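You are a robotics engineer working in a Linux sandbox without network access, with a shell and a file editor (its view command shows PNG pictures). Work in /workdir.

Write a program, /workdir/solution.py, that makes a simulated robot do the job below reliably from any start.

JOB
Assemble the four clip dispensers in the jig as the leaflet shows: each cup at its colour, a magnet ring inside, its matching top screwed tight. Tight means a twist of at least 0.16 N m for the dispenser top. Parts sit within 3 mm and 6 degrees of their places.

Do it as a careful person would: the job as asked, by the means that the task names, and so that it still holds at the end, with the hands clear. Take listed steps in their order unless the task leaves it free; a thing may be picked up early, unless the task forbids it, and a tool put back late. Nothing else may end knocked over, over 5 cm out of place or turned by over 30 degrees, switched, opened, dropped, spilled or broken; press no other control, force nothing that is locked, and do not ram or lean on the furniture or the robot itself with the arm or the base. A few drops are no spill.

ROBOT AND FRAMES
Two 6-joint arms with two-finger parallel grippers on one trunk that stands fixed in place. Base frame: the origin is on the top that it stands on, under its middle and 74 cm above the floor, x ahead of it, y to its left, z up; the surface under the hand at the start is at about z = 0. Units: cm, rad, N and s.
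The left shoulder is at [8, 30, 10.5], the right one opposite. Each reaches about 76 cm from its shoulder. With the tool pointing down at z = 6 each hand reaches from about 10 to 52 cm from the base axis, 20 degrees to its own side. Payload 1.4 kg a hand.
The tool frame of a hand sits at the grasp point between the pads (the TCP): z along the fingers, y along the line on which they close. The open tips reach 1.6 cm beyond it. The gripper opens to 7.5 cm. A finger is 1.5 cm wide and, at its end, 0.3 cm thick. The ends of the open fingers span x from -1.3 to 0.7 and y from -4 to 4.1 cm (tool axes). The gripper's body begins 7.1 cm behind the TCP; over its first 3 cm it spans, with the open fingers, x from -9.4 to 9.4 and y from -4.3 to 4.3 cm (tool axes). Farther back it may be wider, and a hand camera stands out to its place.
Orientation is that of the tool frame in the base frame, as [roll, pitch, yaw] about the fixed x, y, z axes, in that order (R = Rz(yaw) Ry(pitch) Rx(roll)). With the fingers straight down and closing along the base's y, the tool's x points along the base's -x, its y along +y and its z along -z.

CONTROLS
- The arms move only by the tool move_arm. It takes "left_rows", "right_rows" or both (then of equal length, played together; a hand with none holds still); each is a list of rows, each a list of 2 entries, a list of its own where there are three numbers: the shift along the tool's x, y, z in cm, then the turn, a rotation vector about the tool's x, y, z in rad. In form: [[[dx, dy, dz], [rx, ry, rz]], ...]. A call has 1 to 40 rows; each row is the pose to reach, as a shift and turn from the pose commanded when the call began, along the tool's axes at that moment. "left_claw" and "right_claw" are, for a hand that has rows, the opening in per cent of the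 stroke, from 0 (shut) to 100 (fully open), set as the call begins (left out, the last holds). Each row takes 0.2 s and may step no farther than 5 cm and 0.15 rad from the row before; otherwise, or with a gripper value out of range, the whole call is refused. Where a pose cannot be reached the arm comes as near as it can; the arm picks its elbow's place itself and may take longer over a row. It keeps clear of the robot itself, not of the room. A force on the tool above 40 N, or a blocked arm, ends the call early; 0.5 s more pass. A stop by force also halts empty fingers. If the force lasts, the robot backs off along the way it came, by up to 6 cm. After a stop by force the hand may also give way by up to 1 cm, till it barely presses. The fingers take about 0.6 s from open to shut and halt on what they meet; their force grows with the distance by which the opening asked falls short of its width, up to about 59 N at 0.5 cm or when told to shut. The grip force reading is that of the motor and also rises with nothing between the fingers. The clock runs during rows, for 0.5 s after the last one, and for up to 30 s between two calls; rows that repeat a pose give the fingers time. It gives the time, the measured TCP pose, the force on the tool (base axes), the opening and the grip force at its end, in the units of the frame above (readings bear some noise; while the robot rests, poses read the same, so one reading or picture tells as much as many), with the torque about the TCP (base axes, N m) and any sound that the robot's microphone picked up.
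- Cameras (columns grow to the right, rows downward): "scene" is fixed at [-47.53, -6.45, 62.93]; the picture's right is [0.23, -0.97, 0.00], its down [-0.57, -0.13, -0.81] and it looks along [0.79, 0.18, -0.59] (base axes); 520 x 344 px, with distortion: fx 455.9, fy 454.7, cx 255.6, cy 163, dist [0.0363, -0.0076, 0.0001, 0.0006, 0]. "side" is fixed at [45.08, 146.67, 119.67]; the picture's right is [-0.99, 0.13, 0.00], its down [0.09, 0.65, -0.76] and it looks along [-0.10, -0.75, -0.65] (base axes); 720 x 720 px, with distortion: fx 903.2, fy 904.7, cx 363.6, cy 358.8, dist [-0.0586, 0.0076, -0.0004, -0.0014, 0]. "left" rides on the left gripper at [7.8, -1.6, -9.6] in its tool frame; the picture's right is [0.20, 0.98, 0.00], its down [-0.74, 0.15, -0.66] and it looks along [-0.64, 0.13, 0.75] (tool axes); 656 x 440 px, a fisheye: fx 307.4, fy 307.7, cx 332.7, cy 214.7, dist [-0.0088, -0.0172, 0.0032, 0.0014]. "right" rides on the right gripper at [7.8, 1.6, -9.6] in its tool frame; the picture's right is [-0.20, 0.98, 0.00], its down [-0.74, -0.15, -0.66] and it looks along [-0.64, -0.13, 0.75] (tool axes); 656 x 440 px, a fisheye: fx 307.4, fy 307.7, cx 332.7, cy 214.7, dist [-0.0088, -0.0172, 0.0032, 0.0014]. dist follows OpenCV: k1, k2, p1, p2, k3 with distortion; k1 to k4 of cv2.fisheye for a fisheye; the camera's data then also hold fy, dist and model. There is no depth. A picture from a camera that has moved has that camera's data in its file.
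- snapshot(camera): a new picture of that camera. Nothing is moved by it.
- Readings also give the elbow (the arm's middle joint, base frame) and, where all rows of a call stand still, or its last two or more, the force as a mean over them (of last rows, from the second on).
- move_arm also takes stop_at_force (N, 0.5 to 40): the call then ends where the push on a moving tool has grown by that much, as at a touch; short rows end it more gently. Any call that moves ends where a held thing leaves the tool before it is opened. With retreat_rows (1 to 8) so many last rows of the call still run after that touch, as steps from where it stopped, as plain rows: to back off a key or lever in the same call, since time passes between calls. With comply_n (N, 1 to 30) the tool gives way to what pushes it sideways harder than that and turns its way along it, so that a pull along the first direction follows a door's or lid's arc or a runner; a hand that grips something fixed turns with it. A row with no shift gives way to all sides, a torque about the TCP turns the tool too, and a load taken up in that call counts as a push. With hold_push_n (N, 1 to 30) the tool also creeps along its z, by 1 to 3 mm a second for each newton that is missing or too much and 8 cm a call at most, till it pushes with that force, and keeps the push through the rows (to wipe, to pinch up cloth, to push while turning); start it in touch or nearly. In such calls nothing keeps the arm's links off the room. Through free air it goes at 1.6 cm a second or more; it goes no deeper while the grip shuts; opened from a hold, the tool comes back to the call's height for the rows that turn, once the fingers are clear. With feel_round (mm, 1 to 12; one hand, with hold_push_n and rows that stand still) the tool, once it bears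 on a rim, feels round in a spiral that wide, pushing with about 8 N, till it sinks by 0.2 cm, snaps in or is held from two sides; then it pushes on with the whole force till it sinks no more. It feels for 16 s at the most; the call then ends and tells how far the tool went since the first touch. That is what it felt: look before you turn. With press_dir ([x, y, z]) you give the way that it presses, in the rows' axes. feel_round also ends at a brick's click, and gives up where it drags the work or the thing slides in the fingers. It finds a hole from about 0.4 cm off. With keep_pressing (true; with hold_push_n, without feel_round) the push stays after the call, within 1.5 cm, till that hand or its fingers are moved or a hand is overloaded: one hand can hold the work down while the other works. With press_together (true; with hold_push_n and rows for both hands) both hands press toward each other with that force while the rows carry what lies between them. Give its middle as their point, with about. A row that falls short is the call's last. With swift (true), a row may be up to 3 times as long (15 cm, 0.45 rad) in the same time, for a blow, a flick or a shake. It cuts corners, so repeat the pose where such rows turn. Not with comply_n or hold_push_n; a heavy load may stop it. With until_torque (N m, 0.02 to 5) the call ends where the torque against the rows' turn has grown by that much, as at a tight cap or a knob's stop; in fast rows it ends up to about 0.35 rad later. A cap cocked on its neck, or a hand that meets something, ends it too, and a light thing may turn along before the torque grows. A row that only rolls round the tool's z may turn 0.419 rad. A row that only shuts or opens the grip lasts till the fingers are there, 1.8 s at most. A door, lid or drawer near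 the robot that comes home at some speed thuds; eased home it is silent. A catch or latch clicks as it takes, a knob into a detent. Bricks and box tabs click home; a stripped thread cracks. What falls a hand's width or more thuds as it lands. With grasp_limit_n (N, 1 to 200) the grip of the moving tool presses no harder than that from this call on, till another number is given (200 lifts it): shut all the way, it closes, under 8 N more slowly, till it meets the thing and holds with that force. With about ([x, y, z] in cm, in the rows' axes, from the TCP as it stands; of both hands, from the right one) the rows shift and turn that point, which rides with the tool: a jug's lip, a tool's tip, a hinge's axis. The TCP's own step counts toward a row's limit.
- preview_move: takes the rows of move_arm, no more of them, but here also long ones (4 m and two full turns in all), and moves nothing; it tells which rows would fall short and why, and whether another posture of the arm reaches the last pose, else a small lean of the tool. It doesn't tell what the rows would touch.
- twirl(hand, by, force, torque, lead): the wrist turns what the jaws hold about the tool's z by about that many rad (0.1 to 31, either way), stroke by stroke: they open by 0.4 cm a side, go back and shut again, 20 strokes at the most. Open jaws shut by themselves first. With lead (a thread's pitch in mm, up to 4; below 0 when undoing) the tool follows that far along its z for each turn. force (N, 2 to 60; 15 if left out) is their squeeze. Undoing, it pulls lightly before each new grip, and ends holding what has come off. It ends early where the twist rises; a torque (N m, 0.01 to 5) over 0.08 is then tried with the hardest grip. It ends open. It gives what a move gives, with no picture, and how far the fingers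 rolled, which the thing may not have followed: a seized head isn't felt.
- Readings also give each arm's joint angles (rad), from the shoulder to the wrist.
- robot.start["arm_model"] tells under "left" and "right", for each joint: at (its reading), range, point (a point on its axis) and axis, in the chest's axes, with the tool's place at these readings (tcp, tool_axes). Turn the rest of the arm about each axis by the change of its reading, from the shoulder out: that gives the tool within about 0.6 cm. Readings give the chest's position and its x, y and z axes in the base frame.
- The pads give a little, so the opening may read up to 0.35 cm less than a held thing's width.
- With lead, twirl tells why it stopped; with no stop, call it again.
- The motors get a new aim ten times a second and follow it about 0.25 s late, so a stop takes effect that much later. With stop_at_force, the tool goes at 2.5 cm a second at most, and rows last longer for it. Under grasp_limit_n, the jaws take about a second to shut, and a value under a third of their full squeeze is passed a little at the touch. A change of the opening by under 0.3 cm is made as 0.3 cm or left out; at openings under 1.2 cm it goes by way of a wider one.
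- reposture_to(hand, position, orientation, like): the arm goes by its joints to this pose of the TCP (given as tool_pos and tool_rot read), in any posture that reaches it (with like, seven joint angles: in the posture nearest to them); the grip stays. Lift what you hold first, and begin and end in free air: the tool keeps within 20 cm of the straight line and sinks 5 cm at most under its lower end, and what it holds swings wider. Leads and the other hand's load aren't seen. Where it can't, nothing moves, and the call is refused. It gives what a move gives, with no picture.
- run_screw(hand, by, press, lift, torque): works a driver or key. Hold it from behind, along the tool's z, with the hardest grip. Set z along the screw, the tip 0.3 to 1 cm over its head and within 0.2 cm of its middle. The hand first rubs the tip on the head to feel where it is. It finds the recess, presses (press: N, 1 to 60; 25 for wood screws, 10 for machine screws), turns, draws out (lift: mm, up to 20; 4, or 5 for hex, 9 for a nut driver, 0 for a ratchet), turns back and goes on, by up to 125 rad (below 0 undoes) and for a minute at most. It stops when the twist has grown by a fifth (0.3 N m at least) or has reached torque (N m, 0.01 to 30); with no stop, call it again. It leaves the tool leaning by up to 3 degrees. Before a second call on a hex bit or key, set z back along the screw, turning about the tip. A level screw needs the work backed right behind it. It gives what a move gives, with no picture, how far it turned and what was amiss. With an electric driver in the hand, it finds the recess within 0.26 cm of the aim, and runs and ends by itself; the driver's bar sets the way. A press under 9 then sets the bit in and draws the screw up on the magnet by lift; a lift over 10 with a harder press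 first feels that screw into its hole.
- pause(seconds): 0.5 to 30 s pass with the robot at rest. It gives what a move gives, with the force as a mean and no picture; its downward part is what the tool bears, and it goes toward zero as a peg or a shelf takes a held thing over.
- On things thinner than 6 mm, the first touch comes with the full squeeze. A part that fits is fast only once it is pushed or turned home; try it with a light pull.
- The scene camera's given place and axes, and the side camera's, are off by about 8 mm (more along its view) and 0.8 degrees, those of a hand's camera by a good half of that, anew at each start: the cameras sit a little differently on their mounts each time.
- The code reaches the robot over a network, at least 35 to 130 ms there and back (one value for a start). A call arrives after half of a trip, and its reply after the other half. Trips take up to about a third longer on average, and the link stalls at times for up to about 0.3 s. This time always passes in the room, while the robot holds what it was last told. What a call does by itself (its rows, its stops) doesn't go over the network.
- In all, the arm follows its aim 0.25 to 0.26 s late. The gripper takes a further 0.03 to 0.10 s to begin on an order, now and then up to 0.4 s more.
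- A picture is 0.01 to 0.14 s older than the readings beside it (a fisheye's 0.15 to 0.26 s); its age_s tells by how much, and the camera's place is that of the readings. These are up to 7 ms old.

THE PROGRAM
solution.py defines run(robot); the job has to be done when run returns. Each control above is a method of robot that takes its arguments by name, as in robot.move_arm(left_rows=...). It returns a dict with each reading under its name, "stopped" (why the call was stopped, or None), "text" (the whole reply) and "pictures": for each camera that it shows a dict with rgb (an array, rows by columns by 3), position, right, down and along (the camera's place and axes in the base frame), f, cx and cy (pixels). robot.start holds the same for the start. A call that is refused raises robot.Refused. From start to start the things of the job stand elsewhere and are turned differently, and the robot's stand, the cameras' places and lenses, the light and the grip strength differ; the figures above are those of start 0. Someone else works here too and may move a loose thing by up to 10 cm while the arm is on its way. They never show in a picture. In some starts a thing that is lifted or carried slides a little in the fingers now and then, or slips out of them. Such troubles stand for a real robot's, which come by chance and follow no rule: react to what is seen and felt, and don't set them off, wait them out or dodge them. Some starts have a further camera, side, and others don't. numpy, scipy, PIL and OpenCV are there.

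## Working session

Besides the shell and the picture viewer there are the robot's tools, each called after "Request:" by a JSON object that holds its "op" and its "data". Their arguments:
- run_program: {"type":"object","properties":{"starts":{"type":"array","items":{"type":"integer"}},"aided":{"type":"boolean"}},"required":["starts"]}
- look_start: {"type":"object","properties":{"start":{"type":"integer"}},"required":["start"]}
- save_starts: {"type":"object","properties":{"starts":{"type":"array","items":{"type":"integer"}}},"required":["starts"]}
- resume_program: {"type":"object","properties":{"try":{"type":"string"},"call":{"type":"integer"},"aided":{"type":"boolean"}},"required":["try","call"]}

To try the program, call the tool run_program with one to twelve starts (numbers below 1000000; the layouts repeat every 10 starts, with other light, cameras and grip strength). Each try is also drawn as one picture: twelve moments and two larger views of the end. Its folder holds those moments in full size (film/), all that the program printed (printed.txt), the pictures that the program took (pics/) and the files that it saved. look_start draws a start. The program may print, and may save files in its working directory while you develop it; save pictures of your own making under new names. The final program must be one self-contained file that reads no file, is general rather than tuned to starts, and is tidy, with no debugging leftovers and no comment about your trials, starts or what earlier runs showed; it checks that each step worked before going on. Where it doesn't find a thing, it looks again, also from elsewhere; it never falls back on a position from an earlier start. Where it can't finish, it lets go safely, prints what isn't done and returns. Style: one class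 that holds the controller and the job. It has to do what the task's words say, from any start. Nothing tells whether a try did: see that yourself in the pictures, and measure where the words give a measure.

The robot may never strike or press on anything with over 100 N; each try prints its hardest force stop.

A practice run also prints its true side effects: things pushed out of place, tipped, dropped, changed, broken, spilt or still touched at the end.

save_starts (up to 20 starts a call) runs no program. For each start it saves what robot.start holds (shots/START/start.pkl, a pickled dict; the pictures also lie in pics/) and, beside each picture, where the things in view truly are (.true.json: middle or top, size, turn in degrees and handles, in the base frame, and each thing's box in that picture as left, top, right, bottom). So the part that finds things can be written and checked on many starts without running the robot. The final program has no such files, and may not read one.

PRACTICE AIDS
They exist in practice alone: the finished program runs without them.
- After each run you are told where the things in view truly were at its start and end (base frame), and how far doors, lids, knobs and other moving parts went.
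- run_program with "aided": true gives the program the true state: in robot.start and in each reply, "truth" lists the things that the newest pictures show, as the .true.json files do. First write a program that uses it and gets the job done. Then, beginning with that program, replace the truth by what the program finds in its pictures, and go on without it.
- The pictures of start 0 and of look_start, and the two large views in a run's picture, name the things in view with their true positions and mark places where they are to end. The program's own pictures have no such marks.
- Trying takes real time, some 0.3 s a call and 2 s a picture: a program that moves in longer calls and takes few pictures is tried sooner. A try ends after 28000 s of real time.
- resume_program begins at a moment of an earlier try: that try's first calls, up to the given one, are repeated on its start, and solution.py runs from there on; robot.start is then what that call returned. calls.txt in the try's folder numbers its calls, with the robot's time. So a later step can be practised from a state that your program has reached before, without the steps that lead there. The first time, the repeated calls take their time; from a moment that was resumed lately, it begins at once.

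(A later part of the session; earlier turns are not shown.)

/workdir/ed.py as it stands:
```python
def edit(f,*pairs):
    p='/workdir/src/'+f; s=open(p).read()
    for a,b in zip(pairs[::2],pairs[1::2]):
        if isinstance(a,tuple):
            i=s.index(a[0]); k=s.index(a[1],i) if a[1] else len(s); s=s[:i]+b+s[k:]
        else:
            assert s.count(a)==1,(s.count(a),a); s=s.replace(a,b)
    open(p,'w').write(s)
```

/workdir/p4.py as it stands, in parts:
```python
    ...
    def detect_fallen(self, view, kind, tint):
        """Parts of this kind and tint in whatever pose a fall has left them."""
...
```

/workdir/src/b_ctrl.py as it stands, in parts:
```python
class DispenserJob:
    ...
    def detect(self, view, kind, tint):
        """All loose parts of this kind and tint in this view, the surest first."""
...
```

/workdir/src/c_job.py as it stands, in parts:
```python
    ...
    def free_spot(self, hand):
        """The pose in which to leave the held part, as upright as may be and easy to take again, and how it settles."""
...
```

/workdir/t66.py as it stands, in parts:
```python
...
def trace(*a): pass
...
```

```bash
cd /workdir && sed -n 290,575p src/c_job.py; cat src/dev.py src/drop.py src/full.py
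```

```text
        goal = seat @ upright(0, 0, height, twist)
        self.carry_toward(hand, goal)
        self.check_load(hand)
        self.travel(hand, goal @ inv(hand.held.pose))
        return yaw_of(seat) + twist

    def lower_into(self, hand, entry, depth, tolerance, relax=True):
        """Line the held part up with the pose that entry() gives, and lower it by depth."""
        def sight():
            if self.look(hand).jig.match < 0.6:
                raise Trouble("the jig is not seen clearly")
            self.check_load(hand)
            return raised(entry(), -0.1) @ inv(hand.held.pose)

        goal = self.line_up(hand, sight, 0.65, tolerance)
        self.sink(hand, goal[2, 3] - depth, relax)

    def load_height(self, hand):
        """How high above the pockets' floors the held part's underside is seen."""
        self.look(hand)
        trace(' load at', (self.tool(hand) @ hand.held.pose)[:3, 3], deg(lean_of(self.tool(hand) @ hand.held.pose)), self.reply[hand.name + '_wrist_force'])  #D
        return (self.tool(hand) @ hand.held.pose)[2, 3] - POCKET_FLOOR

    def insert_cup(self, hand):
        slot, depth = self.order.index(hand.held.tint), POCKET_RIM - POCKET_FLOOR
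        yaw = self.bring_over(hand, self.pocket(slot), depth + 2, np.radians([0, 90, -90]))
        seat = upright(*self.pocket(slot)[:3, 3], yaw)
        self.lower_into(hand, lambda: raised(seat, depth), depth + 0.1, 0.08)
        hand.held.outline = neck_outline(hand.held.tint)
        if self.load_height(hand) > 0.55:
            raise Trouble("the cup rests on the pocket's rim")
        cup = self.placed["cup", slot] = altered(self.let_go(hand), pose=seat, doubt=IN_POCKET)
        self.look(hand)
        trace(' placed', cup.seen, cup.stat, difference(cup.pose, seat) * DEG)  #D
        if not cup.seen or apart(cup.pose, seat) > 0.3:
            self.lose(self.placed.pop(("cup", slot)), seat)
            raise Trouble("the cup does not stand in its pocket")
        self.done.add(("cup", slot))

    def insert_ring(self, hand, slot):
        mouth = self.over_cup(slot, MOUTH, yaw_of(self.pocket(slot)))
        yaw = self.bring_over(hand, mouth, 2.2, np.radians([0, -25, 25, -50, 50]))
        self.lower_into(hand, lambda: self.over_cup(slot, MOUTH, yaw), MOUTH - RING_SEAT + 0.15, 0.07)
        if self.load_height(hand) > MOUTH - 0.05:
            raise Trouble("the ring rests on the cup's rim")
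        self.let_go(hand)
        self.placed["ring", slot] = altered(new_part("ring", "black", self.over_cup(slot, RING_SEAT, 0)),
                                            outline=eye_outline(30), doubt=ON_CUP)
        self.check_ring(hand, slot)

    def check_ring(self, hand, slot):
        """See that the ring lies level in the cup's mouth."""
        cup, ring = self.placed["cup", slot], self.placed["ring", slot]
        cup.outline = band_outline(cup.tint)
        view = self.look(hand)
        trial = altered(ring, pose=self.over_cup(slot, RING_SEAT, 0), doubt=ON_CUP + (0, 0, 0, 0.2, 0.2, 0))
        fit_outlines(view, [trial], FIXED, (8, 5, 3, 2.5))
        trace(' ring', trial.hits, trial.match, difference(trial.pose, self.over_cup(slot, RING_SEAT, 0)) * DEG)  #D
        if trial.match < 0.5 or lean_of(trial.pose) > 0.05:
            cup.outline = neck_outline(cup.tint)
            self.lose(self.placed.pop(("ring", slot)), trial.pose)
            raise Trouble("the ring does not lie level in the cup")
        self.done.add(("ring", slot))

    # ------------------------------------------------------------------------ screwing

    def seat_top(self, hand):
        slot = self.order.index(hand.held.tint)
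        mouth = self.over_cup(slot, MOUTH, yaw_of(self.pocket(slot)))
        yaw = self.bring_over(hand, mouth, 2.6, np.radians([35, 15, -5, -25, -45]))
        self.lower_into(hand, lambda: self.over_cup(slot, MOUTH + 0.3, yaw), 1.5, 0.07, relax=False)
        if self.load_height(hand) > TOP_LOOSE + 0.3:
            raise Trouble("the top rests on the cup's rim")
        seat, hand.held = hand.held.pose, None
        self.placed["top", slot] = altered(new_part("top", self.order[slot], self.over_cup(slot, TOP_LOOSE, yaw)),
                                           doubt=ON_CUP, turned=0.0)
        self.screw(hand, slot, seat)

    def orbit(self, hand, start, centre, way, brisk=np.inf):
        """Postures that turn the tool from start about the vertical through centre, and their whole turn.

        They go as far as there is room, and slowly beyond the turn brisk.
        """
        def posture(turn, seed):
            return self.leaning(hand, pose(centre[:3, 3], turn * UP) @ pose(-centre[:3, 3]) @ start, seed)

        angles, span = hand.angles, 0.0
        while span < 4:
            angles = posture(way * (span + 0.06), angles)
            if angles is None or way * angles[5] > ROLL_RANGE or self.clearance(hand, angles, hand.width, centre) < 1:
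                break
            span += 0.06
        path, brisk = [hand.angles], np.clip(brisk, 0, span)
        for turn in np.r_[brisk * eased(brisk, 0.11), np.arange(brisk, span, 0.035)]:
            path.append(posture(way * turn, path[-1]))
        return path[1:], span

    def twist(self, hand):
        """The torque with which the gripped top resists being screwed on."""
        return self.reply[hand.name + "_ft_torque"][2]

    def stroke(self, hand, slot, seat):
        """Turn the gripped top on as far as the wrist goes; True if it has met resistance."""
        top = self.placed["top", slot]
        pressed = self.over_cup(slot, top.pose[2, 3] - POCKET_FLOOR - PRESS, yaw_of(self.tool(hand) @ seat))
        aims = self.aims_along(hand, self.orbit(hand, pressed @ inv(seat), pressed, -1, BRISK_TURN - top.turned)[0])
        for first in range(0, len(aims), 10):
            # The torque stop watches the turn of a call's first row, so that row is a plain roll.
            free = self.play(hand, [hand.aim - 0.015 * ROLL] + aims[first:first + 10], until_torque=SEAT_TORQUE)
            trace('  wind', deg(hand.angles[5]), free, 'T', self.reply['left_ft_torque'], -self.tool(hand)[:3, 2] @ self.reply['left_ft_torque'], self.reply['left_wrist_force'], hand.width)  #D
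            if not free or self.twist(hand) > 2 * SEAT_TORQUE:
                return True
        return False

    def tighten(self, hand, slot, seat):
        """Wind the command on beyond the seated top; True once the twist is well above what is asked."""
        here = self.tool(hand) @ seat
        for turn in np.arange(0.07, 0.45, 0.025):
            goal = self.over_cup(slot, here[2, 3] - POCKET_FLOOR - PRESS / 2, yaw_of(here) - turn)
            angles = self.leaning(hand, goal @ inv(seat), hand.angles)
            if angles is None or -angles[5] > ROLL_RANGE + 0.2 or (turn > 0.15 and self.twist(hand) < 0.1):
                break
            self.play(hand, [(hand.aim + angles) / 2, angles, angles])
            trace(' tighten', deg(turn), deg(wrapped(yaw_of(here) - yaw_of(self.tool(hand) @ seat))), self.reply['left_ft_torque'], -self.tool(hand)[:3, 2] @ self.reply['left_ft_torque'], self.reply.get('sound'))  #D
            if self.twist(hand) > TIGHT_TORQUE:
                return True
        return False

    def regrip(self, hand, slot):
        """Turn the open fingers back around the top and grip it anew; returns its pose in the tool's frame."""
        top = self.placed["top", slot]
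        top.pose = self.over_cup(slot, top.pose[2, 3] - POCKET_FLOOR, 0)
        start = self.grasp_pose(top, yaw_of(self.tool(hand)), WORK_TILT)
        path, span = self.orbit(hand, start, top.pose, 1)
        self.follow(hand, path)
        yaw = yaw_of(start) + span
        for attempt in range(4):
            self.look(hand)
            if not top.seen:
                raise Trouble("the top is not between the fingers")
            goal = self.grasp_pose(top, yaw, WORK_TILT)
            error = difference(goal, self.tool(hand))
            trace(' regrip', top.stat, top.pose[:3, 3] - self.over_cup(slot, 0, 0)[:3, 3], error * DEG, vs_truth(self, top.pose, 'top'))  #D
            if abs(error[2]) > 0.35 or norm(error[3:5]) > 0.05:
                self.move(hand, goal, 1.0)
            elif norm(error[:2]) > 0.25:
                self.trim(hand, self.correction(hand, goal, WRIST, 3)[0])
            else:
                break
        self.shut(hand, top)
        return self.seat_in_hand(hand, top)

    def screw(self, hand, slot, seat):
        """Screw the gripped top down stroke by stroke, tighten it and leave it."""
        top, tight = self.placed["top", slot], False
        for _ in range(8):
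            yaw = yaw_of(self.tool(hand))
            tight = self.stroke(hand, slot, seat) and self.tighten(hand, slot, seat)
            top.turned += (yaw - yaw_of(self.tool(hand)) + 1) % (2 * np.pi) - 1
            top.pose[2, 3] = POCKET_FLOOR + max(TOP_LOOSE - 0.064 * top.turned, TOP_TIGHT)
            trace(' stroke turned', deg(top.turned), tight, hand.width, vs_truth(self, top.pose, 'top'))  #D
            self.play(hand, [hand.angles] * 2)
            self.grip(hand, open_for(top))
            if tight or top.turned > MOST_TURN:
                break
            seat = self.regrip(hand, slot)
        self.move(hand, backed(self.tool(hand), 4))
        self.look(hand)
        trace(' top', tight, deg(top.turned), top.seen, top.stat, top.pose[:3, 3] - self.over_cup(slot, 0, 0)[:3, 3], vs_truth(self, top.pose, 'top'))  #D
        if not tight or top.turned < LEAST_TURN:
            raise Trouble("the top does not screw down")
        self.done.add(("top", slot))

    def resume_top(self, hand, slot):
        """Grip a top that is on its cup but not yet tight, and go on screwing."""
        top, yaw = self.placed["top", slot], yaw_of(self.pocket(slot)) + 0.5
        self.make_way_for(hand)
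        self.travel(hand, backed(self.grasp_pose(top, yaw, WORK_TILT), 4), open_for(top))
        self.look(hand)
        self.move(hand, self.hover(hand, self.grasp_pose(top, yaw, WORK_TILT), 0.8))
        self.close_on(hand, top, yaw, WORK_TILT)
        self.screw(hand, slot, self.seat_in_hand(hand, top))

    # ------------------------------------------------------------------------ the job

    def open_steps(self):
        """What is left to do as (kind, slot), in the leaflet's order."""
        return [step for step in product(("cup", "ring", "top"), range(4)) if step not in self.done]

    def advance(self):
        """Take the one next action that the state of the work calls for."""
        hand, kind = self.left, self.open_steps()[0][0]
        slots = [slot for other, slot in self.open_steps() if other == kind]
        begun = [slot for slot in slots if (kind, slot) in self.placed]
        tints = ["black"] + [self.order[slot] for slot in slots]
        parts = [part for part in self.loose if part.kind == kind and part.tint in tints]
        if self.right.held:
            self.set_down(self.right)
        elif hand.held and not (hand.held.kind == kind and self.suits_jig(hand)):
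            self.set_down(hand)
        elif hand.held and kind == "cup":
            self.insert_cup(hand)
        elif hand.held and kind == "ring":
            self.insert_ring(hand, slots[0])
        elif hand.held:
            self.seat_top(hand)
        elif self.dropped:
            part, self.dropped = self.dropped, None
            if len(self.lying(part.kind, part.tint)) < self.unplaced(part.kind, part.tint):
                self.search(part.kind, [part.tint])
        elif begun:
            self.resume_top(hand, begun[0])
        elif parts:
            self.pick(parts)
        else:
            self.search(kind, tints)

    def lose(self, part, place):
        """Note that a part has got away near this place, and may now lie anyhow."""
        self.fallen.add((part.kind, part.tint))
        self.dropped, self.missed_at = part, place

    def recover(self, hand):
        """After a trouble, find out whether the load is still there and draw back from the work."""
        self.anchor(hand)
        if hand.held and not self.spans(hand, hand.held):
            self.lose(hand.held, self.tool(hand))
            hand.held = None
        if hand.held:
            hand.held.outline = part_outline(hand.held.kind, hand.held.tint)
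            away = raised(self.tool(hand), 2)
        else:
            self.grip(hand, max(hand.width, 6.4))
            away = backed(self.tool(hand), 4)
        if self.tool(hand)[2, 3] < 6 or self.clearance(hand, hand.angles, hand.width) < 1.5:
            self.move(hand, away)
            self.anchor(hand)
        self.scan(self.look(hand))

    def attempt(self, action):
        """Run an action; if it fails, bring each arm that is at work into a known state."""
        try:
            action()
        except (Trouble, self.robot.Refused) as trouble:
            trace('TROUBLE', trouble)  #D
            self.trouble = str(trouble)
            for hand in (self.right, self.left):
                if hand.ready and not self.resting(hand):
                    with suppress(Trouble, self.robot.Refused):
                        self.recover(hand)

    def work(self):
        patience = PATIENCE
        while self.open_steps() and patience:
            mark(self)  #D
            count = len(self.done)
            self.attempt(self.advance)
            patience = PATIENCE if len(self.done) > count else patience - 1

    def leave(self):
        """Put down whatever is still held and take both hands clear."""
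        for hand in (self.right, self.left):
            for _ in range(3):
                if hand.held:
                    self.attempt(lambda: self.set_down(hand))
            self.attempt(lambda: self.park(hand))

    def run(self):
        for hand in (self.left, self.right):
            self.anchor(hand)
        self.attempt(self.survey)
        if self.left.ready:
            self.attempt(self.enlist_right)
            self.work()
        self.leave()
        trace('END', self.open_steps())  #D
        if self.open_steps():
            print(f"Stopped because {self.trouble}. Not done:",
                  ", ".join(f"the {self.order[slot]} dispenser's {kind}" for kind, slot in self.open_steps()))
        else:
            print("All four dispensers are assembled.")

import pickle, time, traceback
from scipy.spatial.distance import cdist
np.set_printoptions(suppress=True, linewidth=250, precision=2)
deg=np.degrees; DEG=np.array([1,1,1,57.3,57.3,57.3]); REC=[None]; TR=[]
def trace(*a):
    r=REC[0]; line=' '.join([str(r.n if r else '')]+[f'{x:.2f}' if isinstance(x,(float,np.floating)) else str(x) for x in a])
    TR.append(line)
    if r is None: print(line)
class Recorder:
    def __init__(s, robot):
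        s._r=robot; s.start=robot.start; s.Refused=robot.Refused; s.log=[('start',{},dict(robot.start))]; s.n=0; s.truth=robot.start.get('truth'); REC[0]=s; s.states={}; TR.clear()
    def __getattr__(s, name):
        def call(**kw):
            t0=time.time(); r=getattr(s._r,name)(**kw); s.n+=1; d=dict(r); d['real']=time.time()-t0
            if name=='preview_move': trace('  preview',r['text'][:60])
            if d.get('pictures'): d['pictures']={k:{**p,'rgb':cv2.imencode('.jpg',p['rgb'],[cv2.IMWRITE_JPEG_QUALITY,95,cv2.IMWRITE_JPEG_SAMPLING_FACTOR,cv2.IMWRITE_JPEG_SAMPLING_FACTOR_444])[1]} for k,p in d['pictures'].items()}
            s.log.append((name,kw,d))
            if name=='snapshot': s.truth=r.get('truth')
            return r
        return call
    def mark(s,job):
        s.states[s.n]=pickle.dumps({k:v for k,v in vars(job).items() if k!='robot'}); trace('MARK')
    def save(s):
        pickle.dump(s.log,open('log.pkl','wb')); pickle.dump(s.states,open('states.pkl','wb')); open('trace.txt','w').write('\n'.join(TR)+'\n')
def restored(rec,run,n):
    j=DispenserJob.__new__(DispenserJob); vars(j).update(pickle.loads(pickle.load(open(f'/workdir/runs/{run}/states.pkl','rb'))[n])); j.robot=rec; rec.n=n
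    rec.log[0]=('start',{'n0':n},pickle.load(open(f'/workdir/runs/{run}/log.pkl','rb'))[0][2]); rec.start=rec.log[0][2]
    return fresh(j)
def fresh(j):
    if hasattr(j.jig.outline,'faces'): return j
    j.jig.outline=jig_outline(j.order)
    for p in j.loose+[h.held for h in (j.left,j.right) if h.held]: p.outline=part_outline(p.kind,p.tint); p.trust=0.8
    for (k,s),p in j.placed.items(): p.trust=0.8; p.outline={'cup':band_outline(p.tint) if ('ring',s) in j.placed else neck_outline(p.tint),'ring':eye_outline(30),'top':part_outline('top',p.tint)}[k]
    for h in (j.left,j.right): h.trusted=h.skew
    j.tried=[]
    return j
def tr(rec,*names):
    if rec.truth: trace('   TRUTH',[(t['name'].split()[-1],t['centre'],t.get('yaw'),t.get('tilt')) for t in rec.truth if 'centre' in t and any(n in t['name'] for n in names) and t['centre'][2]>3.2])
def vs_truth(j,frame,kind):
    r=REC[0]
    if r is None or not r.truth: return ''
    T=upright(36.77,9.89,0,np.radians(45))@inv(j.jig.pose); c=carried(T@frame,(0,0,{'cup':2.9,'ring':.5,'top':1.0}[kind]))
    t=min((t for t in r.truth if kind in t['name']),key=lambda t:norm(c-t['centre']),default=None)
    return '' if t is None else f"true-est {np.array(t['centre'])-c} tilt {t['tilt']}"
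def mark(j):
    r=REC[0]
    if r is not None and hasattr(r,'mark'):
        r.mark(j); trace('t',j.reply['t'])
        if r.truth: trace('   TRUTH',' '.join(f"{t['name'].split()[-1][0]}{t['centre']}/{t.get('tilt')}".replace(' ','') for t in r.truth if 'centre' in t and any(n in t['name'] for n in ('dispenser cup','magnet ring','dispenser top')) and (t['centre'][2]>3.2 or t.get('tilt',0)>3)))
class Dropper(DispenserJob):
    armed=False; LAST=14; SCREW=False
    def bring_over(self, hand, seat, height, twists):
        key=len(self.done)
        self.armed = key not in self.dropped
        self.dropped.add(key); self.target=seat
        try: return super().bring_over(hand, seat, height, twists)
        finally: self.armed=False
    def follow(self, hand, path, relax=True, **options):
        if not (self.armed and hand.held): return super().follow(hand, path, relax, **options)
        pl=np.array([(forward(hand,a,hand.skew)@hand.held.pose)[:3,3] for a in path])
        if norm(pl[-1,:2]-self.target[:2,3])>1.5: return super().follow(hand, path, relax, **options)
        self.armed=False
        s=np.r_[0,np.cumsum(norm(np.diff(pl,axis=0),axis=1))]
        at=self.rng.uniform(max(0,s[-1]-self.LAST) if self.late else 2,s[-1]); k=int(np.searchsorted(s,at))
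        self.play(hand,self.aims_along(hand,path[:max(k,1)]))
        p=self.tool(hand)@hand.held.pose
        trace('DROP',hand.held.kind,hand.held.tint,p[:3,3],'jig',(inv(self.jig.pose)@p)[:3,3],'left',s[-1]-at,'of',s[-1])
        self.grip(hand,hand.width+0.7); self.grip(hand,0)
        self.robot.snapshot(camera='scene')
        raise Trouble('test drop')
    def screw(self, hand, slot, seat):
        if self.SCREW: return super().screw(hand, slot, seat)
        self.play(hand,[hand.angles]*2); self.grip(hand,6.4); self.move(hand,backed(self.tool(hand),4)); self.done.add(('top',slot))
    def search(self, kind, tints):
        try: return super().search(kind, tints)
        except Trouble: self.patience=min(self.patience,1); raise
    def work(self):
        self.patience=12
        while self.open_steps():
            mark(self); count=len(self.done); self.attempt(self.advance)
            self.patience=12 if len(self.done)>count else self.patience-1
            if self.patience<=0:
                kind,slot=self.open_steps()[0]; trace('LOST',kind,slot); self.patience=12
                for h in (self.left,self.right):
                    if h.held: self.attempt(lambda: self.set_down(h))
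                self.done|={(k,slot) for k in ('cup','ring','top')[('cup','ring','top').index(kind):]}
def run(robot):
    rec=Recorder(robot); t0=time.time(); j=Dropper(rec); j.dropped=set()
    seed=int(robot.start['pictures']['left']['rgb'][::7,::7].sum()); j.rng=np.random.default_rng(seed); j.late=seed%2
    try:
        j.run()
    except Exception:
        trace(traceback.format_exc()[-700:]); print(traceback.format_exc()[-300:])
    finally:
        trace('real',time.time()-t0,'cpu',time.process_time(),'sim',j.reply['t']); rec.save()
def run(robot):
    rec=Recorder(robot); t0=time.time(); j=DispenserJob(rec)
    try:
        j.run()
    except Exception:
        trace(traceback.format_exc()[-700:]); print(traceback.format_exc()[-300:])
    finally:
        trace('real',time.time()-t0,'cpu',time.process_time(),'sim',j.reply['t']); rec.save()
```

```bash
cd /workdir && cat off.py; echo ------; cat t43.py; echo ------; cat t63.py; echo ------; cat t64.py; echo ------; cat t66.py; echo -----; cat t30.py
```

```text
import pickle, sys, time, glob, numpy as np, cv2
exec(''.join(open('/workdir/src/'+f).read() for f in ('a_head.py','b_ctrl.py','c_job.py','dev.py')))
from geo import save
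class Fake:
    def __init__(s,start): s.start=start
def rgb_of(p): return p['rgb'] if p['rgb'].ndim==3 else cv2.imdecode(p['rgb'],1)
def views_of(log,name,n0=0):
    V=[]; last=log[0][2]
    for i,(n,kw,r) in enumerate(log):
        if n=='snapshot':
            if kw['camera']==name: V.append(Record(picture={**r['pictures'][name],'rgb':rgb_of(r['pictures'][name])},angles=np.array(last[name+'_joint angles'])[JOINTS],width=last[name+'_gripper_width'],n=i+n0,truth=r.get('truth')))
        elif 't' in r and name+'_joint angles' in r: last=r
    return V
def folder(run): return sorted(glob.glob(f'/workdir/runs/{run}*'))[0]
def load(run): return pickle.load(open(folder(run)+'/log.pkl','rb'))
def state(run,n):
    j=DispenserJob.__new__(DispenserJob); vars(j).update(pickle.loads(pickle.load(open(folder(run)+'/states.pkl','rb'))[n])); return j
TRUEJIG=upright(36.77,9.89,0,np.radians(45))
def draw_fit(v,camera,body,box,sc=5,gam=0.7):
    x0,y0,x1,y1=box; im=v.picture['rgb'][y0:y1,x0:x1].astype(float); im=np.clip((im/255.)**gam*255,0,255)
    im[v.hidden[y0:y1,x0:x1]>0]*=0.7; im=cv2.resize(im.astype(np.uint8),None,fx=sc,fy=sc,interpolation=cv2.INTER_CUBIC)
    o=body.outline; toward=(inv(body.pose)@camera)[:3,3]-o.points; a_,b_=(toward*o.sides).sum(1),(toward*o.faces).sum(1); sil=(a_*b_<0)&(abs(a_*b_)>=o.depth*(toward[:,:2]**2).sum(1))
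    e=find_edges(v,camera,body.pose,o,2.5)
    for a in project(v.picture,camera,carried(body.pose,o.points[sil])): cv2.circle(im,tuple(((a-(x0,y0)+.5)*sc).astype(int)),2,(0,255,255),-1)
    for b in e.pixels: cv2.circle(im,tuple(((b-(x0,y0)+.5)*sc).astype(int)),2,(255,0,255),-1)
    return im
class Replay:
    def __init__(s,run,n):
        s.log=load(run); s.n0=s.log[0][1].get('n0',0); s.n=n; s.start=s.log[0][2]; s.truth=None; REC[0]=s; TR.clear(); s.Refused=ValueError
    def __getattr__(s,name):
        def call(**kw):
            s.n+=1
            if s.n-s.n0>=len(s.log): raise EOFError('end')
            nm,_,r=s.log[s.n-s.n0]
            if nm!=name: raise EOFError(f'diverged at {s.n}: {name} vs {nm}')
            if nm=='snapshot': r={**r,'pictures':{k:{**p,'rgb':rgb_of(p)} for k,p in r['pictures'].items()}}; s.truth=r.get('truth')
            return r
        return call
def replay(run,n):
    j=fresh(state(run,n)); j.robot=Replay(run,n); return j
------
from t30 import *
DispenserJob.barred=lambda *a: False
for s in range(10):
    j=world(s); out=[]; t0=time.time(); j.left.ready=j.right.ready=True
    for kind in ('cup','ring','top'):
        n=0
        while [p for p in j.loose if p.kind==kind]:
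            P=[p for p in j.loose if p.kind==kind]; g=j.best_grasp([j.left,j.right],P,RELAY_TILTS)
            if g is None: out.append('FAIL'+str([p.pose[:2,3] for p in P])); j.loose=[p for p in j.loose if p.kind!=kind]; break
            j.forget(g.part)
            if g.cost>1.2:
                h=g.hand; h.angles=j.posture(h,g.tool); h.held=new_part(kind,'red',j.seat_in_hand(h,g.part)); t1=time.time()
                try: sp=j.free_spot(h)[:2,3].round()
                except Trouble: sp='NONE'
                h.held=None
                out.append(f'{kind[0]}{g.hand.name[0]}{g.part.pose[:2,3].round()} t{deg(g.tilt):.0f} w{deg(g.yaw-j.bearing(g.hand,g.part.pose)):.0f} r{g.room:.1f}>{sp}{time.time()-t1:.0f}s|'.replace('.]',']').replace('. ',' '))
            if kind=='cup': j.placed['cup',n]=new_part('cup','red',j.pocket(n)); n+=1
    print(s,''.join(out),round(time.time()-t0,1))
------
from off import *
O=pickle.load(open('v/odd.pkl','rb')); ims=[]
for o in O:
    j,v=o['j'],o['v']; v.masks,v.slopes=tints_of(v.picture['rgb']); t0=time.time()
    j.placed={k:p for k,p in j.placed.items() if not(p.kind==o['k'] and norm(p.pose[:2,3]-o['P'][:2])<2)}
    F=j.detect_fallen(v,o['k'],o['tint']); dt=time.time()-t0
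    F.sort(key=lambda p:-p.hits*p.match*(0.85 if p.propped else 1))
    near=[p for p in F if norm(middle_of(p)-o['P'])<4]; far=[p for p in F if norm(middle_of(p)-o['P'])>=4 and not any(alike(p,q) for q in j.loose)]
    f=lambda p:f"{p.hits}/{p.match:.2f} L{deg(lean_of(p.pose)):.0f}{'p' if p.propped else ''} g{p.gap:.1f} e{norm(middle_of(p)-o['P']):.1f}"
    print(o['ci'],o['n'],o['k'],f"t{o['t']['tilt']} d{o['d']:.0f} {dt:.1f}s",' | '.join(f(p) for p in near[:3]),'FAR '+f(far[0]) if far else '')
    cam=v.tool@v.mount; c=np.clip(project(v.picture,cam,o['P']).astype(int),60,(595,379))
    im=draw_fit(v,cam,near[0] if near else new_part('ring','black',upright(0,0,-99)),(c[0]-60,c[1]-60,c[0]+60,c[1]+60),2); cv2.putText(im,f"{o['ci']}/{o['n']}",(2,14),0,.5,(255,255,255),1); ims.append(cv2.resize(im,(160,160),interpolation=cv2.INTER_AREA))
while len(ims)%8: ims.append(ims[0]*0)
save('v/a.png',np.vstack([np.hstack(ims[i:i+8]) for i in range(0,len(ims),8)]))
------
from off import *
O=pickle.load(open('v/odd.pkl','rb')); ims=[]
for o in O:
    if (o['ci'],o['n']) not in eval(sys.argv[1]): continue
    j,v=o['j'],o['v']; v.masks,v.slopes=tints_of(v.picture['rgb']); cam=v.tool@v.mount; px=project(v.picture,cam,o['P'])
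    free=v.masks[o['tint']]&(1-v.hidden); _,lab,st,ce=cv2.connectedComponentsWithStats(free)
    T=[]
    for i in range(1,len(st)):
        if st[i,4]>100 and norm(ce[i]-px)<60:
            for p in fallen_candidates(v,o['k'],o['tint'],ce[i]):
                t=j.exposed(v,p); fit_outlines(v,[t],FIXED,(6,4,2.5,2.5)); t.area=st[i,4]; T.append(t)
    T.sort(key=lambda p:-p.hits*p.match)
    f=lambda p:f"a{p.area} s{p.score:.2f} {p.hits}/{p.match:.2f} L{deg(lean_of(p.pose)):.0f}{'p' if p.propped else ''} g{j.support_gap(p):.1f} e{norm(middle_of(p)-o['P']):.1f}"
    print(o['ci'],o['n'],' | '.join(f(p) for p in T[:3]))
    c=np.clip(px.astype(int),65,(590,374)); box=(c[0]-65,c[1]-65,c[0]+65,c[1]+65)
    im=draw_fit(v,cam,T[0] if T else new_part('ring','black',upright(0,0,-99)),box,2); m=cv2.resize(v.masks[o['tint']][box[1]:box[3],box[0]:box[2]]*255,(260,260))
    ims.append(np.vstack([im,np.dstack([m]*3)[::2,::2].repeat(2,1)]))
while len(ims)%5: ims.append(ims[0]*0)
save('v/a.png',np.vstack([np.hstack(ims[i:i+5]) for i in range(0,len(ims),5)]))
------
# kinematic rehearsal of righting
from off import *
from multiprocessing import Pool
DispenserJob.barred=lambda *a: False
def trace(*a): pass
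import off; off.trace=trace
def one(seed):
    rng=np.random.default_rng(seed); run=f'025_start{120+seed%10}'; S=sorted(pickle.load(open(folder(run)+'/states.pkl','rb')))
    kind,lean=[('cup',90),('cup',180),('top',180),('top',90),('ring',90),('top',180),('cup',90)][seed%7]
    ok=[n for n in S if (lambda j:j.left.held and j.left.held.kind==kind)(state(run,n))]
    j=state(run,ok[rng.integers(len(ok))]); j.fallen=set(); j.tried=[]; tint=j.left.held.tint; j.left.held=None
    while True:
        f=j.jig.pose@upright(rng.uniform(-28,22),rng.uniform(3,20),0,rng.uniform(0,6.28)); p=new_part(kind,tint,tipped(kind,f,np.radians(lean)))
        P=carried(p.pose,p.outline.points)*(1,1,0)
        if j.room_on_table(P).min()>0.1: break
    out=f"{seed} {kind}{lean} at {(inv(j.jig.pose)@f)[:2,3].round()} hd{deg(wrapped(yaw_of(f)-j.bearing(j.left,f))):.0f}:"; t0=time.time()
    for c in range(6):
        g=j.best_grasp([j.left,j.right],[p],RELAY_TILTS)
        if g is None: return out+' NOGRASP',None
        h=g.hand; h.angles=j.posture(h,g.tool); h.held=new_part(kind,tint,j.seat_in_hand(h,p)); h.held.seen=True
        out+=f" {h.name[0]}t{deg(g.tilt):.0f}w{deg(wrapped(g.yaw-j.bearing(h,p.pose))):.0f}r{g.room:.1f}"
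        if j.suits_jig(h): return out+f' OK {time.time()-t0:.0f}s',c
        try: spot,p=j.free_spot(h)
        except Trouble: return out+' NOSPOT',None
        out+=f">L{deg(lean_of(spot)):.0f}t{deg(slant_of(inv(spot@inv(h.held.pose)))):.0f}"
        a=j.leaning(h,backed(j.tool(h),1.6)); h.angles=a
        j.follow=lambda *a,**k:None
        try: j.travel(h,raised(spot,1.5)@inv(h.held.pose))
        except Trouble as e: out+='!'+str(e)[-8:]
        h.held=None
    return out+' LOOP',None
if __name__=='__main__':
    R=Pool(8).map(one,range(int(sys.argv[1]),int(sys.argv[2])))
    for o,c in R:
        if c is None or len(sys.argv)>3 or '!' in o: print(o)
    print(np.bincount([c for _,c in R if c is not None]),sum(c is None for _,c in R))
-----
from off import *
import json
def world(s):
    st=pickle.load(open(f'shots/{s}/start.pkl','rb')); j=DispenserJob(Fake(st)); j.jig=Record(pose=TRUEJIG)
    T={}
    for f in glob.glob(f'shots/{s}/pics/*.true.json'):
        for t in json.load(open(f))['things']: T[(t['name'],tuple(t['centre']))]=t
    for t in T.values():
        k={'dispenser cup':'cup','magnet ring':'ring','dispenser top':'top'}.get(t['name'])
        if k: j.loose.append(new_part(k,'red',upright(*t['centre'][:2],0,np.radians(t['yaw']))))
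        if t['name']=='leaflet' and t['centre'][1]<20: j.board=upright(*t['centre'][:2],0,np.radians(t['yaw']))@pose((0,-9.65,0))
    return j
if __name__=='__main__':
  for s in range(10):
    j=world(s); r0=j.tool(j.right)[:3,3]; c0=j.clearance(j.right,j.right.angles,7.5)
    j.right.angles=j.leaning(j.right,tool_pose((18,-40,16),-0.6)); j.loose=[]
    for n in range(4): j.placed['cup',n]=new_part('cup','red',j.pocket(n))
    out=[]
    for tilt in (0,0.12):
      for n in range(4):
        top=new_part('top','red',raised(j.pocket(n),5.3)); b=j.bearing(j.left,top.pose); ex=[];cl=[]
        for tw in np.radians(np.arange(-108,109,12)):
            g=j.grasp_pose(top,b+tw,tilt); a,e=j.solve(j.left,g,None); ex.append(deg(e))
            a=j.leaning(j.left,g); cl.append(j.clearance(j.left,a,6.4,j.placed['cup',n]) if a is not None else -9)
        out.append(f'{max(ex):.0f}/{min(cl):.1f}@{-108+12*int(np.argmin(cl))}')
    print(s,out,'right',r0,round(c0,1))
```

```bash
cd /workdir && python3 - <<'E'
import re
s=open('t43.py').read()
s=s.replace("sp=j.free_spot(h)[:2,3].round()","sp=j.free_spot(h)[0][:2,3].round()")
open('t43.py','w').write(s)
s=open('t63.py').read()
s=s.replace("F=j.detect_fallen(v,o['k'],o['tint']); dt=time.time()-t0","j.fallen={(o['k'],o['tint'])}; F=j.detect(v,o['k'],o['tint']); dt=time.time()-t0")
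s=s.replace("g{p.gap:.1f}","g{getattr(p,'gap',9):.1f}")
open('t63.py','w').write(s)
E
(time python3 t43.py) > /tmp/t43.out 2>&1 &
(time python3 t63.py) > /tmp/t63.out 2>&1 &
wait; cat /tmp/t43.out; cat /tmp/t63.out
```

```text
0 cl[55 44] t14 w18 r3.0>[47 40]0s|cl[58 16] t22 w-19 r1.0>[47 34]0s|tl[  9 -18] t29 w-15 r1.2>[ 14 -10]0s| 1.9
1 cl[55 16] t14 w-41 r3.0>[47 34]0s|cl[64 37] t37 w19 r2.9>[47 37]0s|tr[ 25 -17] t7 w-0 r1.4>[ 17 -10]0s| 1.5
2 cl[54 44] t14 w45 r3.0>[47 40]0s|cl[64 27] t52 w-56 r0.9>[47 37]0s|tr[ 25 -22] t7 w-0 r1.4>[ 17 -10]0s| 1.6
3 cl[55 30] t14 w26 r2.8>[47 34]0s|cl[57 44] t22 w18 r2.9>[47 40]0s|cl[71 23] t52 w-25 r0.8>[47 34]0s|tl[7 9] t7 w90 r1.0>[13  8]0s|tl[ 26 -19] t22 w0 r1.2>[ 17 -10]0s|tl[ 10 -17] t22 w-15 r1.2>[ 14 -10]0s| 2.3
4 cl[59 20] t22 w39 r2.9>[47 37]0s|tr[ 17 -21] t7 w-45 r1.4>[ 17 -10]0s|tr[10  2] t-15 w-15 r1.4>[14  7]0s| 1.8
5 cl[56 42] t14 w-8 r3.0>[47 40]0s|cl[62 25] t29 w-38 r2.9>[47 40]0s|tr[ 28 -18] t14 w0 r1.3>[18 -8]0s| 1.4
6 cl[55 28] t14 w12 r3.0>[47 34]0s|cl[58 40] t22 w-7 r2.9>[47 40]0s|cl[65 32] t44 w-44 r2.6>[47 34]0s|tl[ 6 10] t7 w90 r1.0>[13  8]0s|tr[ 20 -26] t7 w-45 r1.4>[ 17 -10]0s| 1.6
7 cl[65 34] t37 w-13 r2.9>[47 34]0s| 1.3
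8 cl[57 27] t14 w17 r2.8>[47 37]0s|cl[65 37] t37 w14 r2.9>[47 37]0s|tl[ 8 -7] t7 w90 r0.5>[14 -7]0s|tl[ 10 -18] t29 w-15 r1.2>[ 14 -10]0s| 2.6
9 cl[56 24] t14 w-23 r1.5>[47 34]0s|cl[63 36] t29 w24 r2.9>[47 37]0s|tr[ 18 -22] t7 w-45 r1.4>[ 17 -10]0s| 1.6

real	0m18.134s
user	0m17.894s
sys	0m0.096s
0 206 cup t137 d28 0.9s 47/0.73 L137p g0.2 e0.7 
1 354 ring t159 d24 0.7s 35/0.62 L49p g0.0 e0.6 
1 376 ring t159 d25 0.9s 44/0.81 L19p g0.6 e0.7 
1 374 ring t159 d26 1.0s 32/0.58 L21p g-0.4 e0.1 
1 542 ring t159 d26 0.8s 37/0.64 L23p g-0.1 e0.1 
4 519 cup t92 d20 2.7s  FAR 65/0.59 L80 g0.1 e4.8
4 515 cup t92 d22 3.1s 66/0.58 L93p g-0.2 e0.2 
4 460 cup t92 d22 4.1s 47/0.77 L91 g0.1 e0.0 
4 555 cup t92 d26 2.6s 67/0.61 L92 g-0.1 e0.2 FAR 62/0.57 L89p g0.5 e4.6
6 487 top t180 d25 1.0s 64/0.96 L179p g0.7 e0.7 
6 460 top t180 d28 1.2s 65/0.96 L179 g0.1 e0.1 
6 555 top t180 d30 1.2s 64/0.94 L179 g0.1 e0.1 
7 203 cup t92 d22 2.9s 32/0.67 L91p g-0.5 e1.2 
7 207 cup t92 d24 2.5s 34/0.56 L85p g-0.4 e2.4 
7 195 cup t92 d25 2.8s 72/0.67 L92 g-0.3 e0.7 
7 199 cup t92 d29 0.1s  
8 178 cup t92 d24 4.1s 71/0.85 L93 g0.2 e0.1 FAR 69/0.75 L57p g0.8 e5.3
8 213 cup t92 d27 3.7s 77/0.76 L92 g0.1 e0.0 FAR 69/0.64 L50p g0.2 e5.9
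9 531 ring t8 d18 0.8s 33/0.61 L8p g-0.4 e0.0 
9 535 ring t8 d19 0.7s 36/0.67 L8p g-0.6 e0.3 
9 533 ring t8 d19 1.1s 38/0.86 L8p g-0.2 e0.2 
9 626 ring t8 d23 0.5s 40/0.80 L7p g-0.7 e0.6 
10 560 top t180 d24 1.4s 58/0.87 L179 g-0.5 e0.1 
10 564 top t180 d25 2.2s 62/0.93 L179 g-0.3 e0.3 
10 635 top t180 d26 1.5s 59/0.88 L180 g-0.3 e0.1 
10 639 top t180 d28 0.9s 39/0.76 L180 g-0.2 e0.4 
12 608 top t90 d22 1.5s 46/0.82 L89 g0.0 e0.1 
12 602 top t90 d23 1.2s 50/0.75 L91 g0.0 e0.1 
12 600 top t90 d24 1.7s 55/0.83 L89 g-0.0 e0.2 
12 610 top t90 d25 0.7s 42/0.66 L88 g0.0 e0.1 
13 534 top t110 d22 1.5s 39/0.85 L119p g-0.3 e0.5 
13 530 top t110 d24 1.7s  
13 532 top t110 d26 1.4s 30/0.71 L112p g0.0 e0.7 
13 542 top t110 d27 1.5s  
15 177 cup t92 d22 4.0s 80/0.83 L91 g0.2 e0.2 
15 181 cup t92 d26 1.2s 88/0.86 L91 g0.0 e0.1 
15 191 cup t92 d28 3.8s 74/0.93 L91 g-0.0 e0.1 

real	1m7.743s
user	1m7.309s
sys	0m0.372s
```

```bash
cd /workdir && cat drops.py; PYTHONPATH=. python3 - <<'E'
from ed import edit
edit('drop.py',"key not in self.dropped","key not in self.keys_done","self.dropped.add(key)","self.keys_done.add(key)","j.dropped=set()","j.keys_done=set()","j.late=seed%2","j.late=1","LAST=14","LAST=10",
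"except Trouble: self.patience=min(self.patience,1); raise","except Trouble: self.patience-=5; raise","self.patience=12\n        while","self.patience=20\n        while","self.patience=12 if","self.patience=20 if","trace('LOST',kind,slot); self.patience=12","trace('LOST',kind,slot); self.patience=20")
E
./mk drop && echo ok; cat summ.py
```

```text
import sys,glob,re,pickle,numpy as np
c,s=np.cos(np.pi/4),np.sin(np.pi/4)
def jig(p): d=np.array(p[:2])-(36.77,9.89); return np.array([c*d[0]+s*d[1],-s*d[0]+c*d[1]])
NAME={'cup':'dispenser cup','ring':'magnet ring','top':'dispenser top'}
def events(run):
  for f in sorted(glob.glob(f'/workdir/runs/{run}_*/trace.txt')):
    T=open(f).read().split('\n'); L=pickle.load(open(f.replace('trace.txt','log.pkl'),'rb'))
    D=[(i,l) for i,l in enumerate(T) if ' DROP ' in l]
    for k,(i,l) in enumerate(D):
        m=re.match(r'(\d+) DROP (\w+) (\w+) \[(.*?)\] jig \[(.*?)\] left (\S+) of (\S+)',l)
        n=int(m[1]); kind=m[2]; p=np.array(m[4].split(),float); pj=np.array(m[5].split(),float)
        j=D[k+1][0] if k+1<len(D) else len(T)
        end=int(T[j-1].split()[0]) if T[j-1][:1].isdigit() else len(L)
        lost=any(' LOST ' in x for x in T[i:j]); tro=sum(' TROUBLE ' in x for x in T[i:j])-1
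        before=[]
        for name,kw,d in L[:n+1]:
            before+=[t['centre'] for t in d.get('truth',[]) if NAME[kind] in t['name']]
        before=np.array(before); land=None
        for q,(name,kw,d) in enumerate(L[n+3:min(end,n+40)]):
            if name!='snapshot': continue
            new=[t for t in d.get('truth',[]) if NAME[kind] in t['name'] and np.linalg.norm(before-t['centre'],axis=1).min()>0.25]
            if new: land=min(new,key=lambda t:np.linalg.norm(np.array(t['centre'][:2])-p[:2])); break
        yield dict(dir=f.split('/')[-2],n=n,end=end,kind=kind,tint=m[3],pj=pj,land=land,lost=lost,tro=tro,left=float(m[6]),of=float(m[7]),L=L)
if __name__=='__main__':
  E=list(events(sys.argv[1]))
  for kind in NAME:
    for e in sorted([e for e in E if e['kind']==kind],key=lambda e:e['pj'][1]):
        t=e['land']
        print(e['dir'][-3:],e['n'],kind,'at %.0f,%.1f,%.1f'%tuple(e['pj']),'->', 'none' if t is None else '%.0f,%.1f z%.1f t%d'%(*jig(t['centre']),t['centre'][2],t['tilt']),'LOST' if e['lost'] else '',e['tro'] or '')
ok
import sys,glob,re,collections
for f in sorted(glob.glob(f'/workdir/runs/{sys.argv[1]}_*/trace.txt')):
    L=open(f).read().split('\n'); T=[]
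    for l in L:
        if ' TROUBLE ' in l:
            n,_,m=l.split(' ',2); m=m.replace('the ','')[:60]
            if T and T[-1][1]==m: T[-1][2]+=1
            else: T.append([n,m,1])
    end=[l for l in L if ' END ' in l or 'Error' in l]; real=[l for l in L if ' real ' in l]
    print(f.split('/')[-2],(end[-1][:90] if end else 'NO END'),re.sub(r'\.\d+','',real[-1]) if real else '','picks',sum(' PICK ' in l for l in L),'reloc',sum('relocate' in l for l in L))
    if T: print('    ','; '.join(f"{n} {m}"+(f' x{c}' if c>1 else '') for n,m,c in T[:9]))
```

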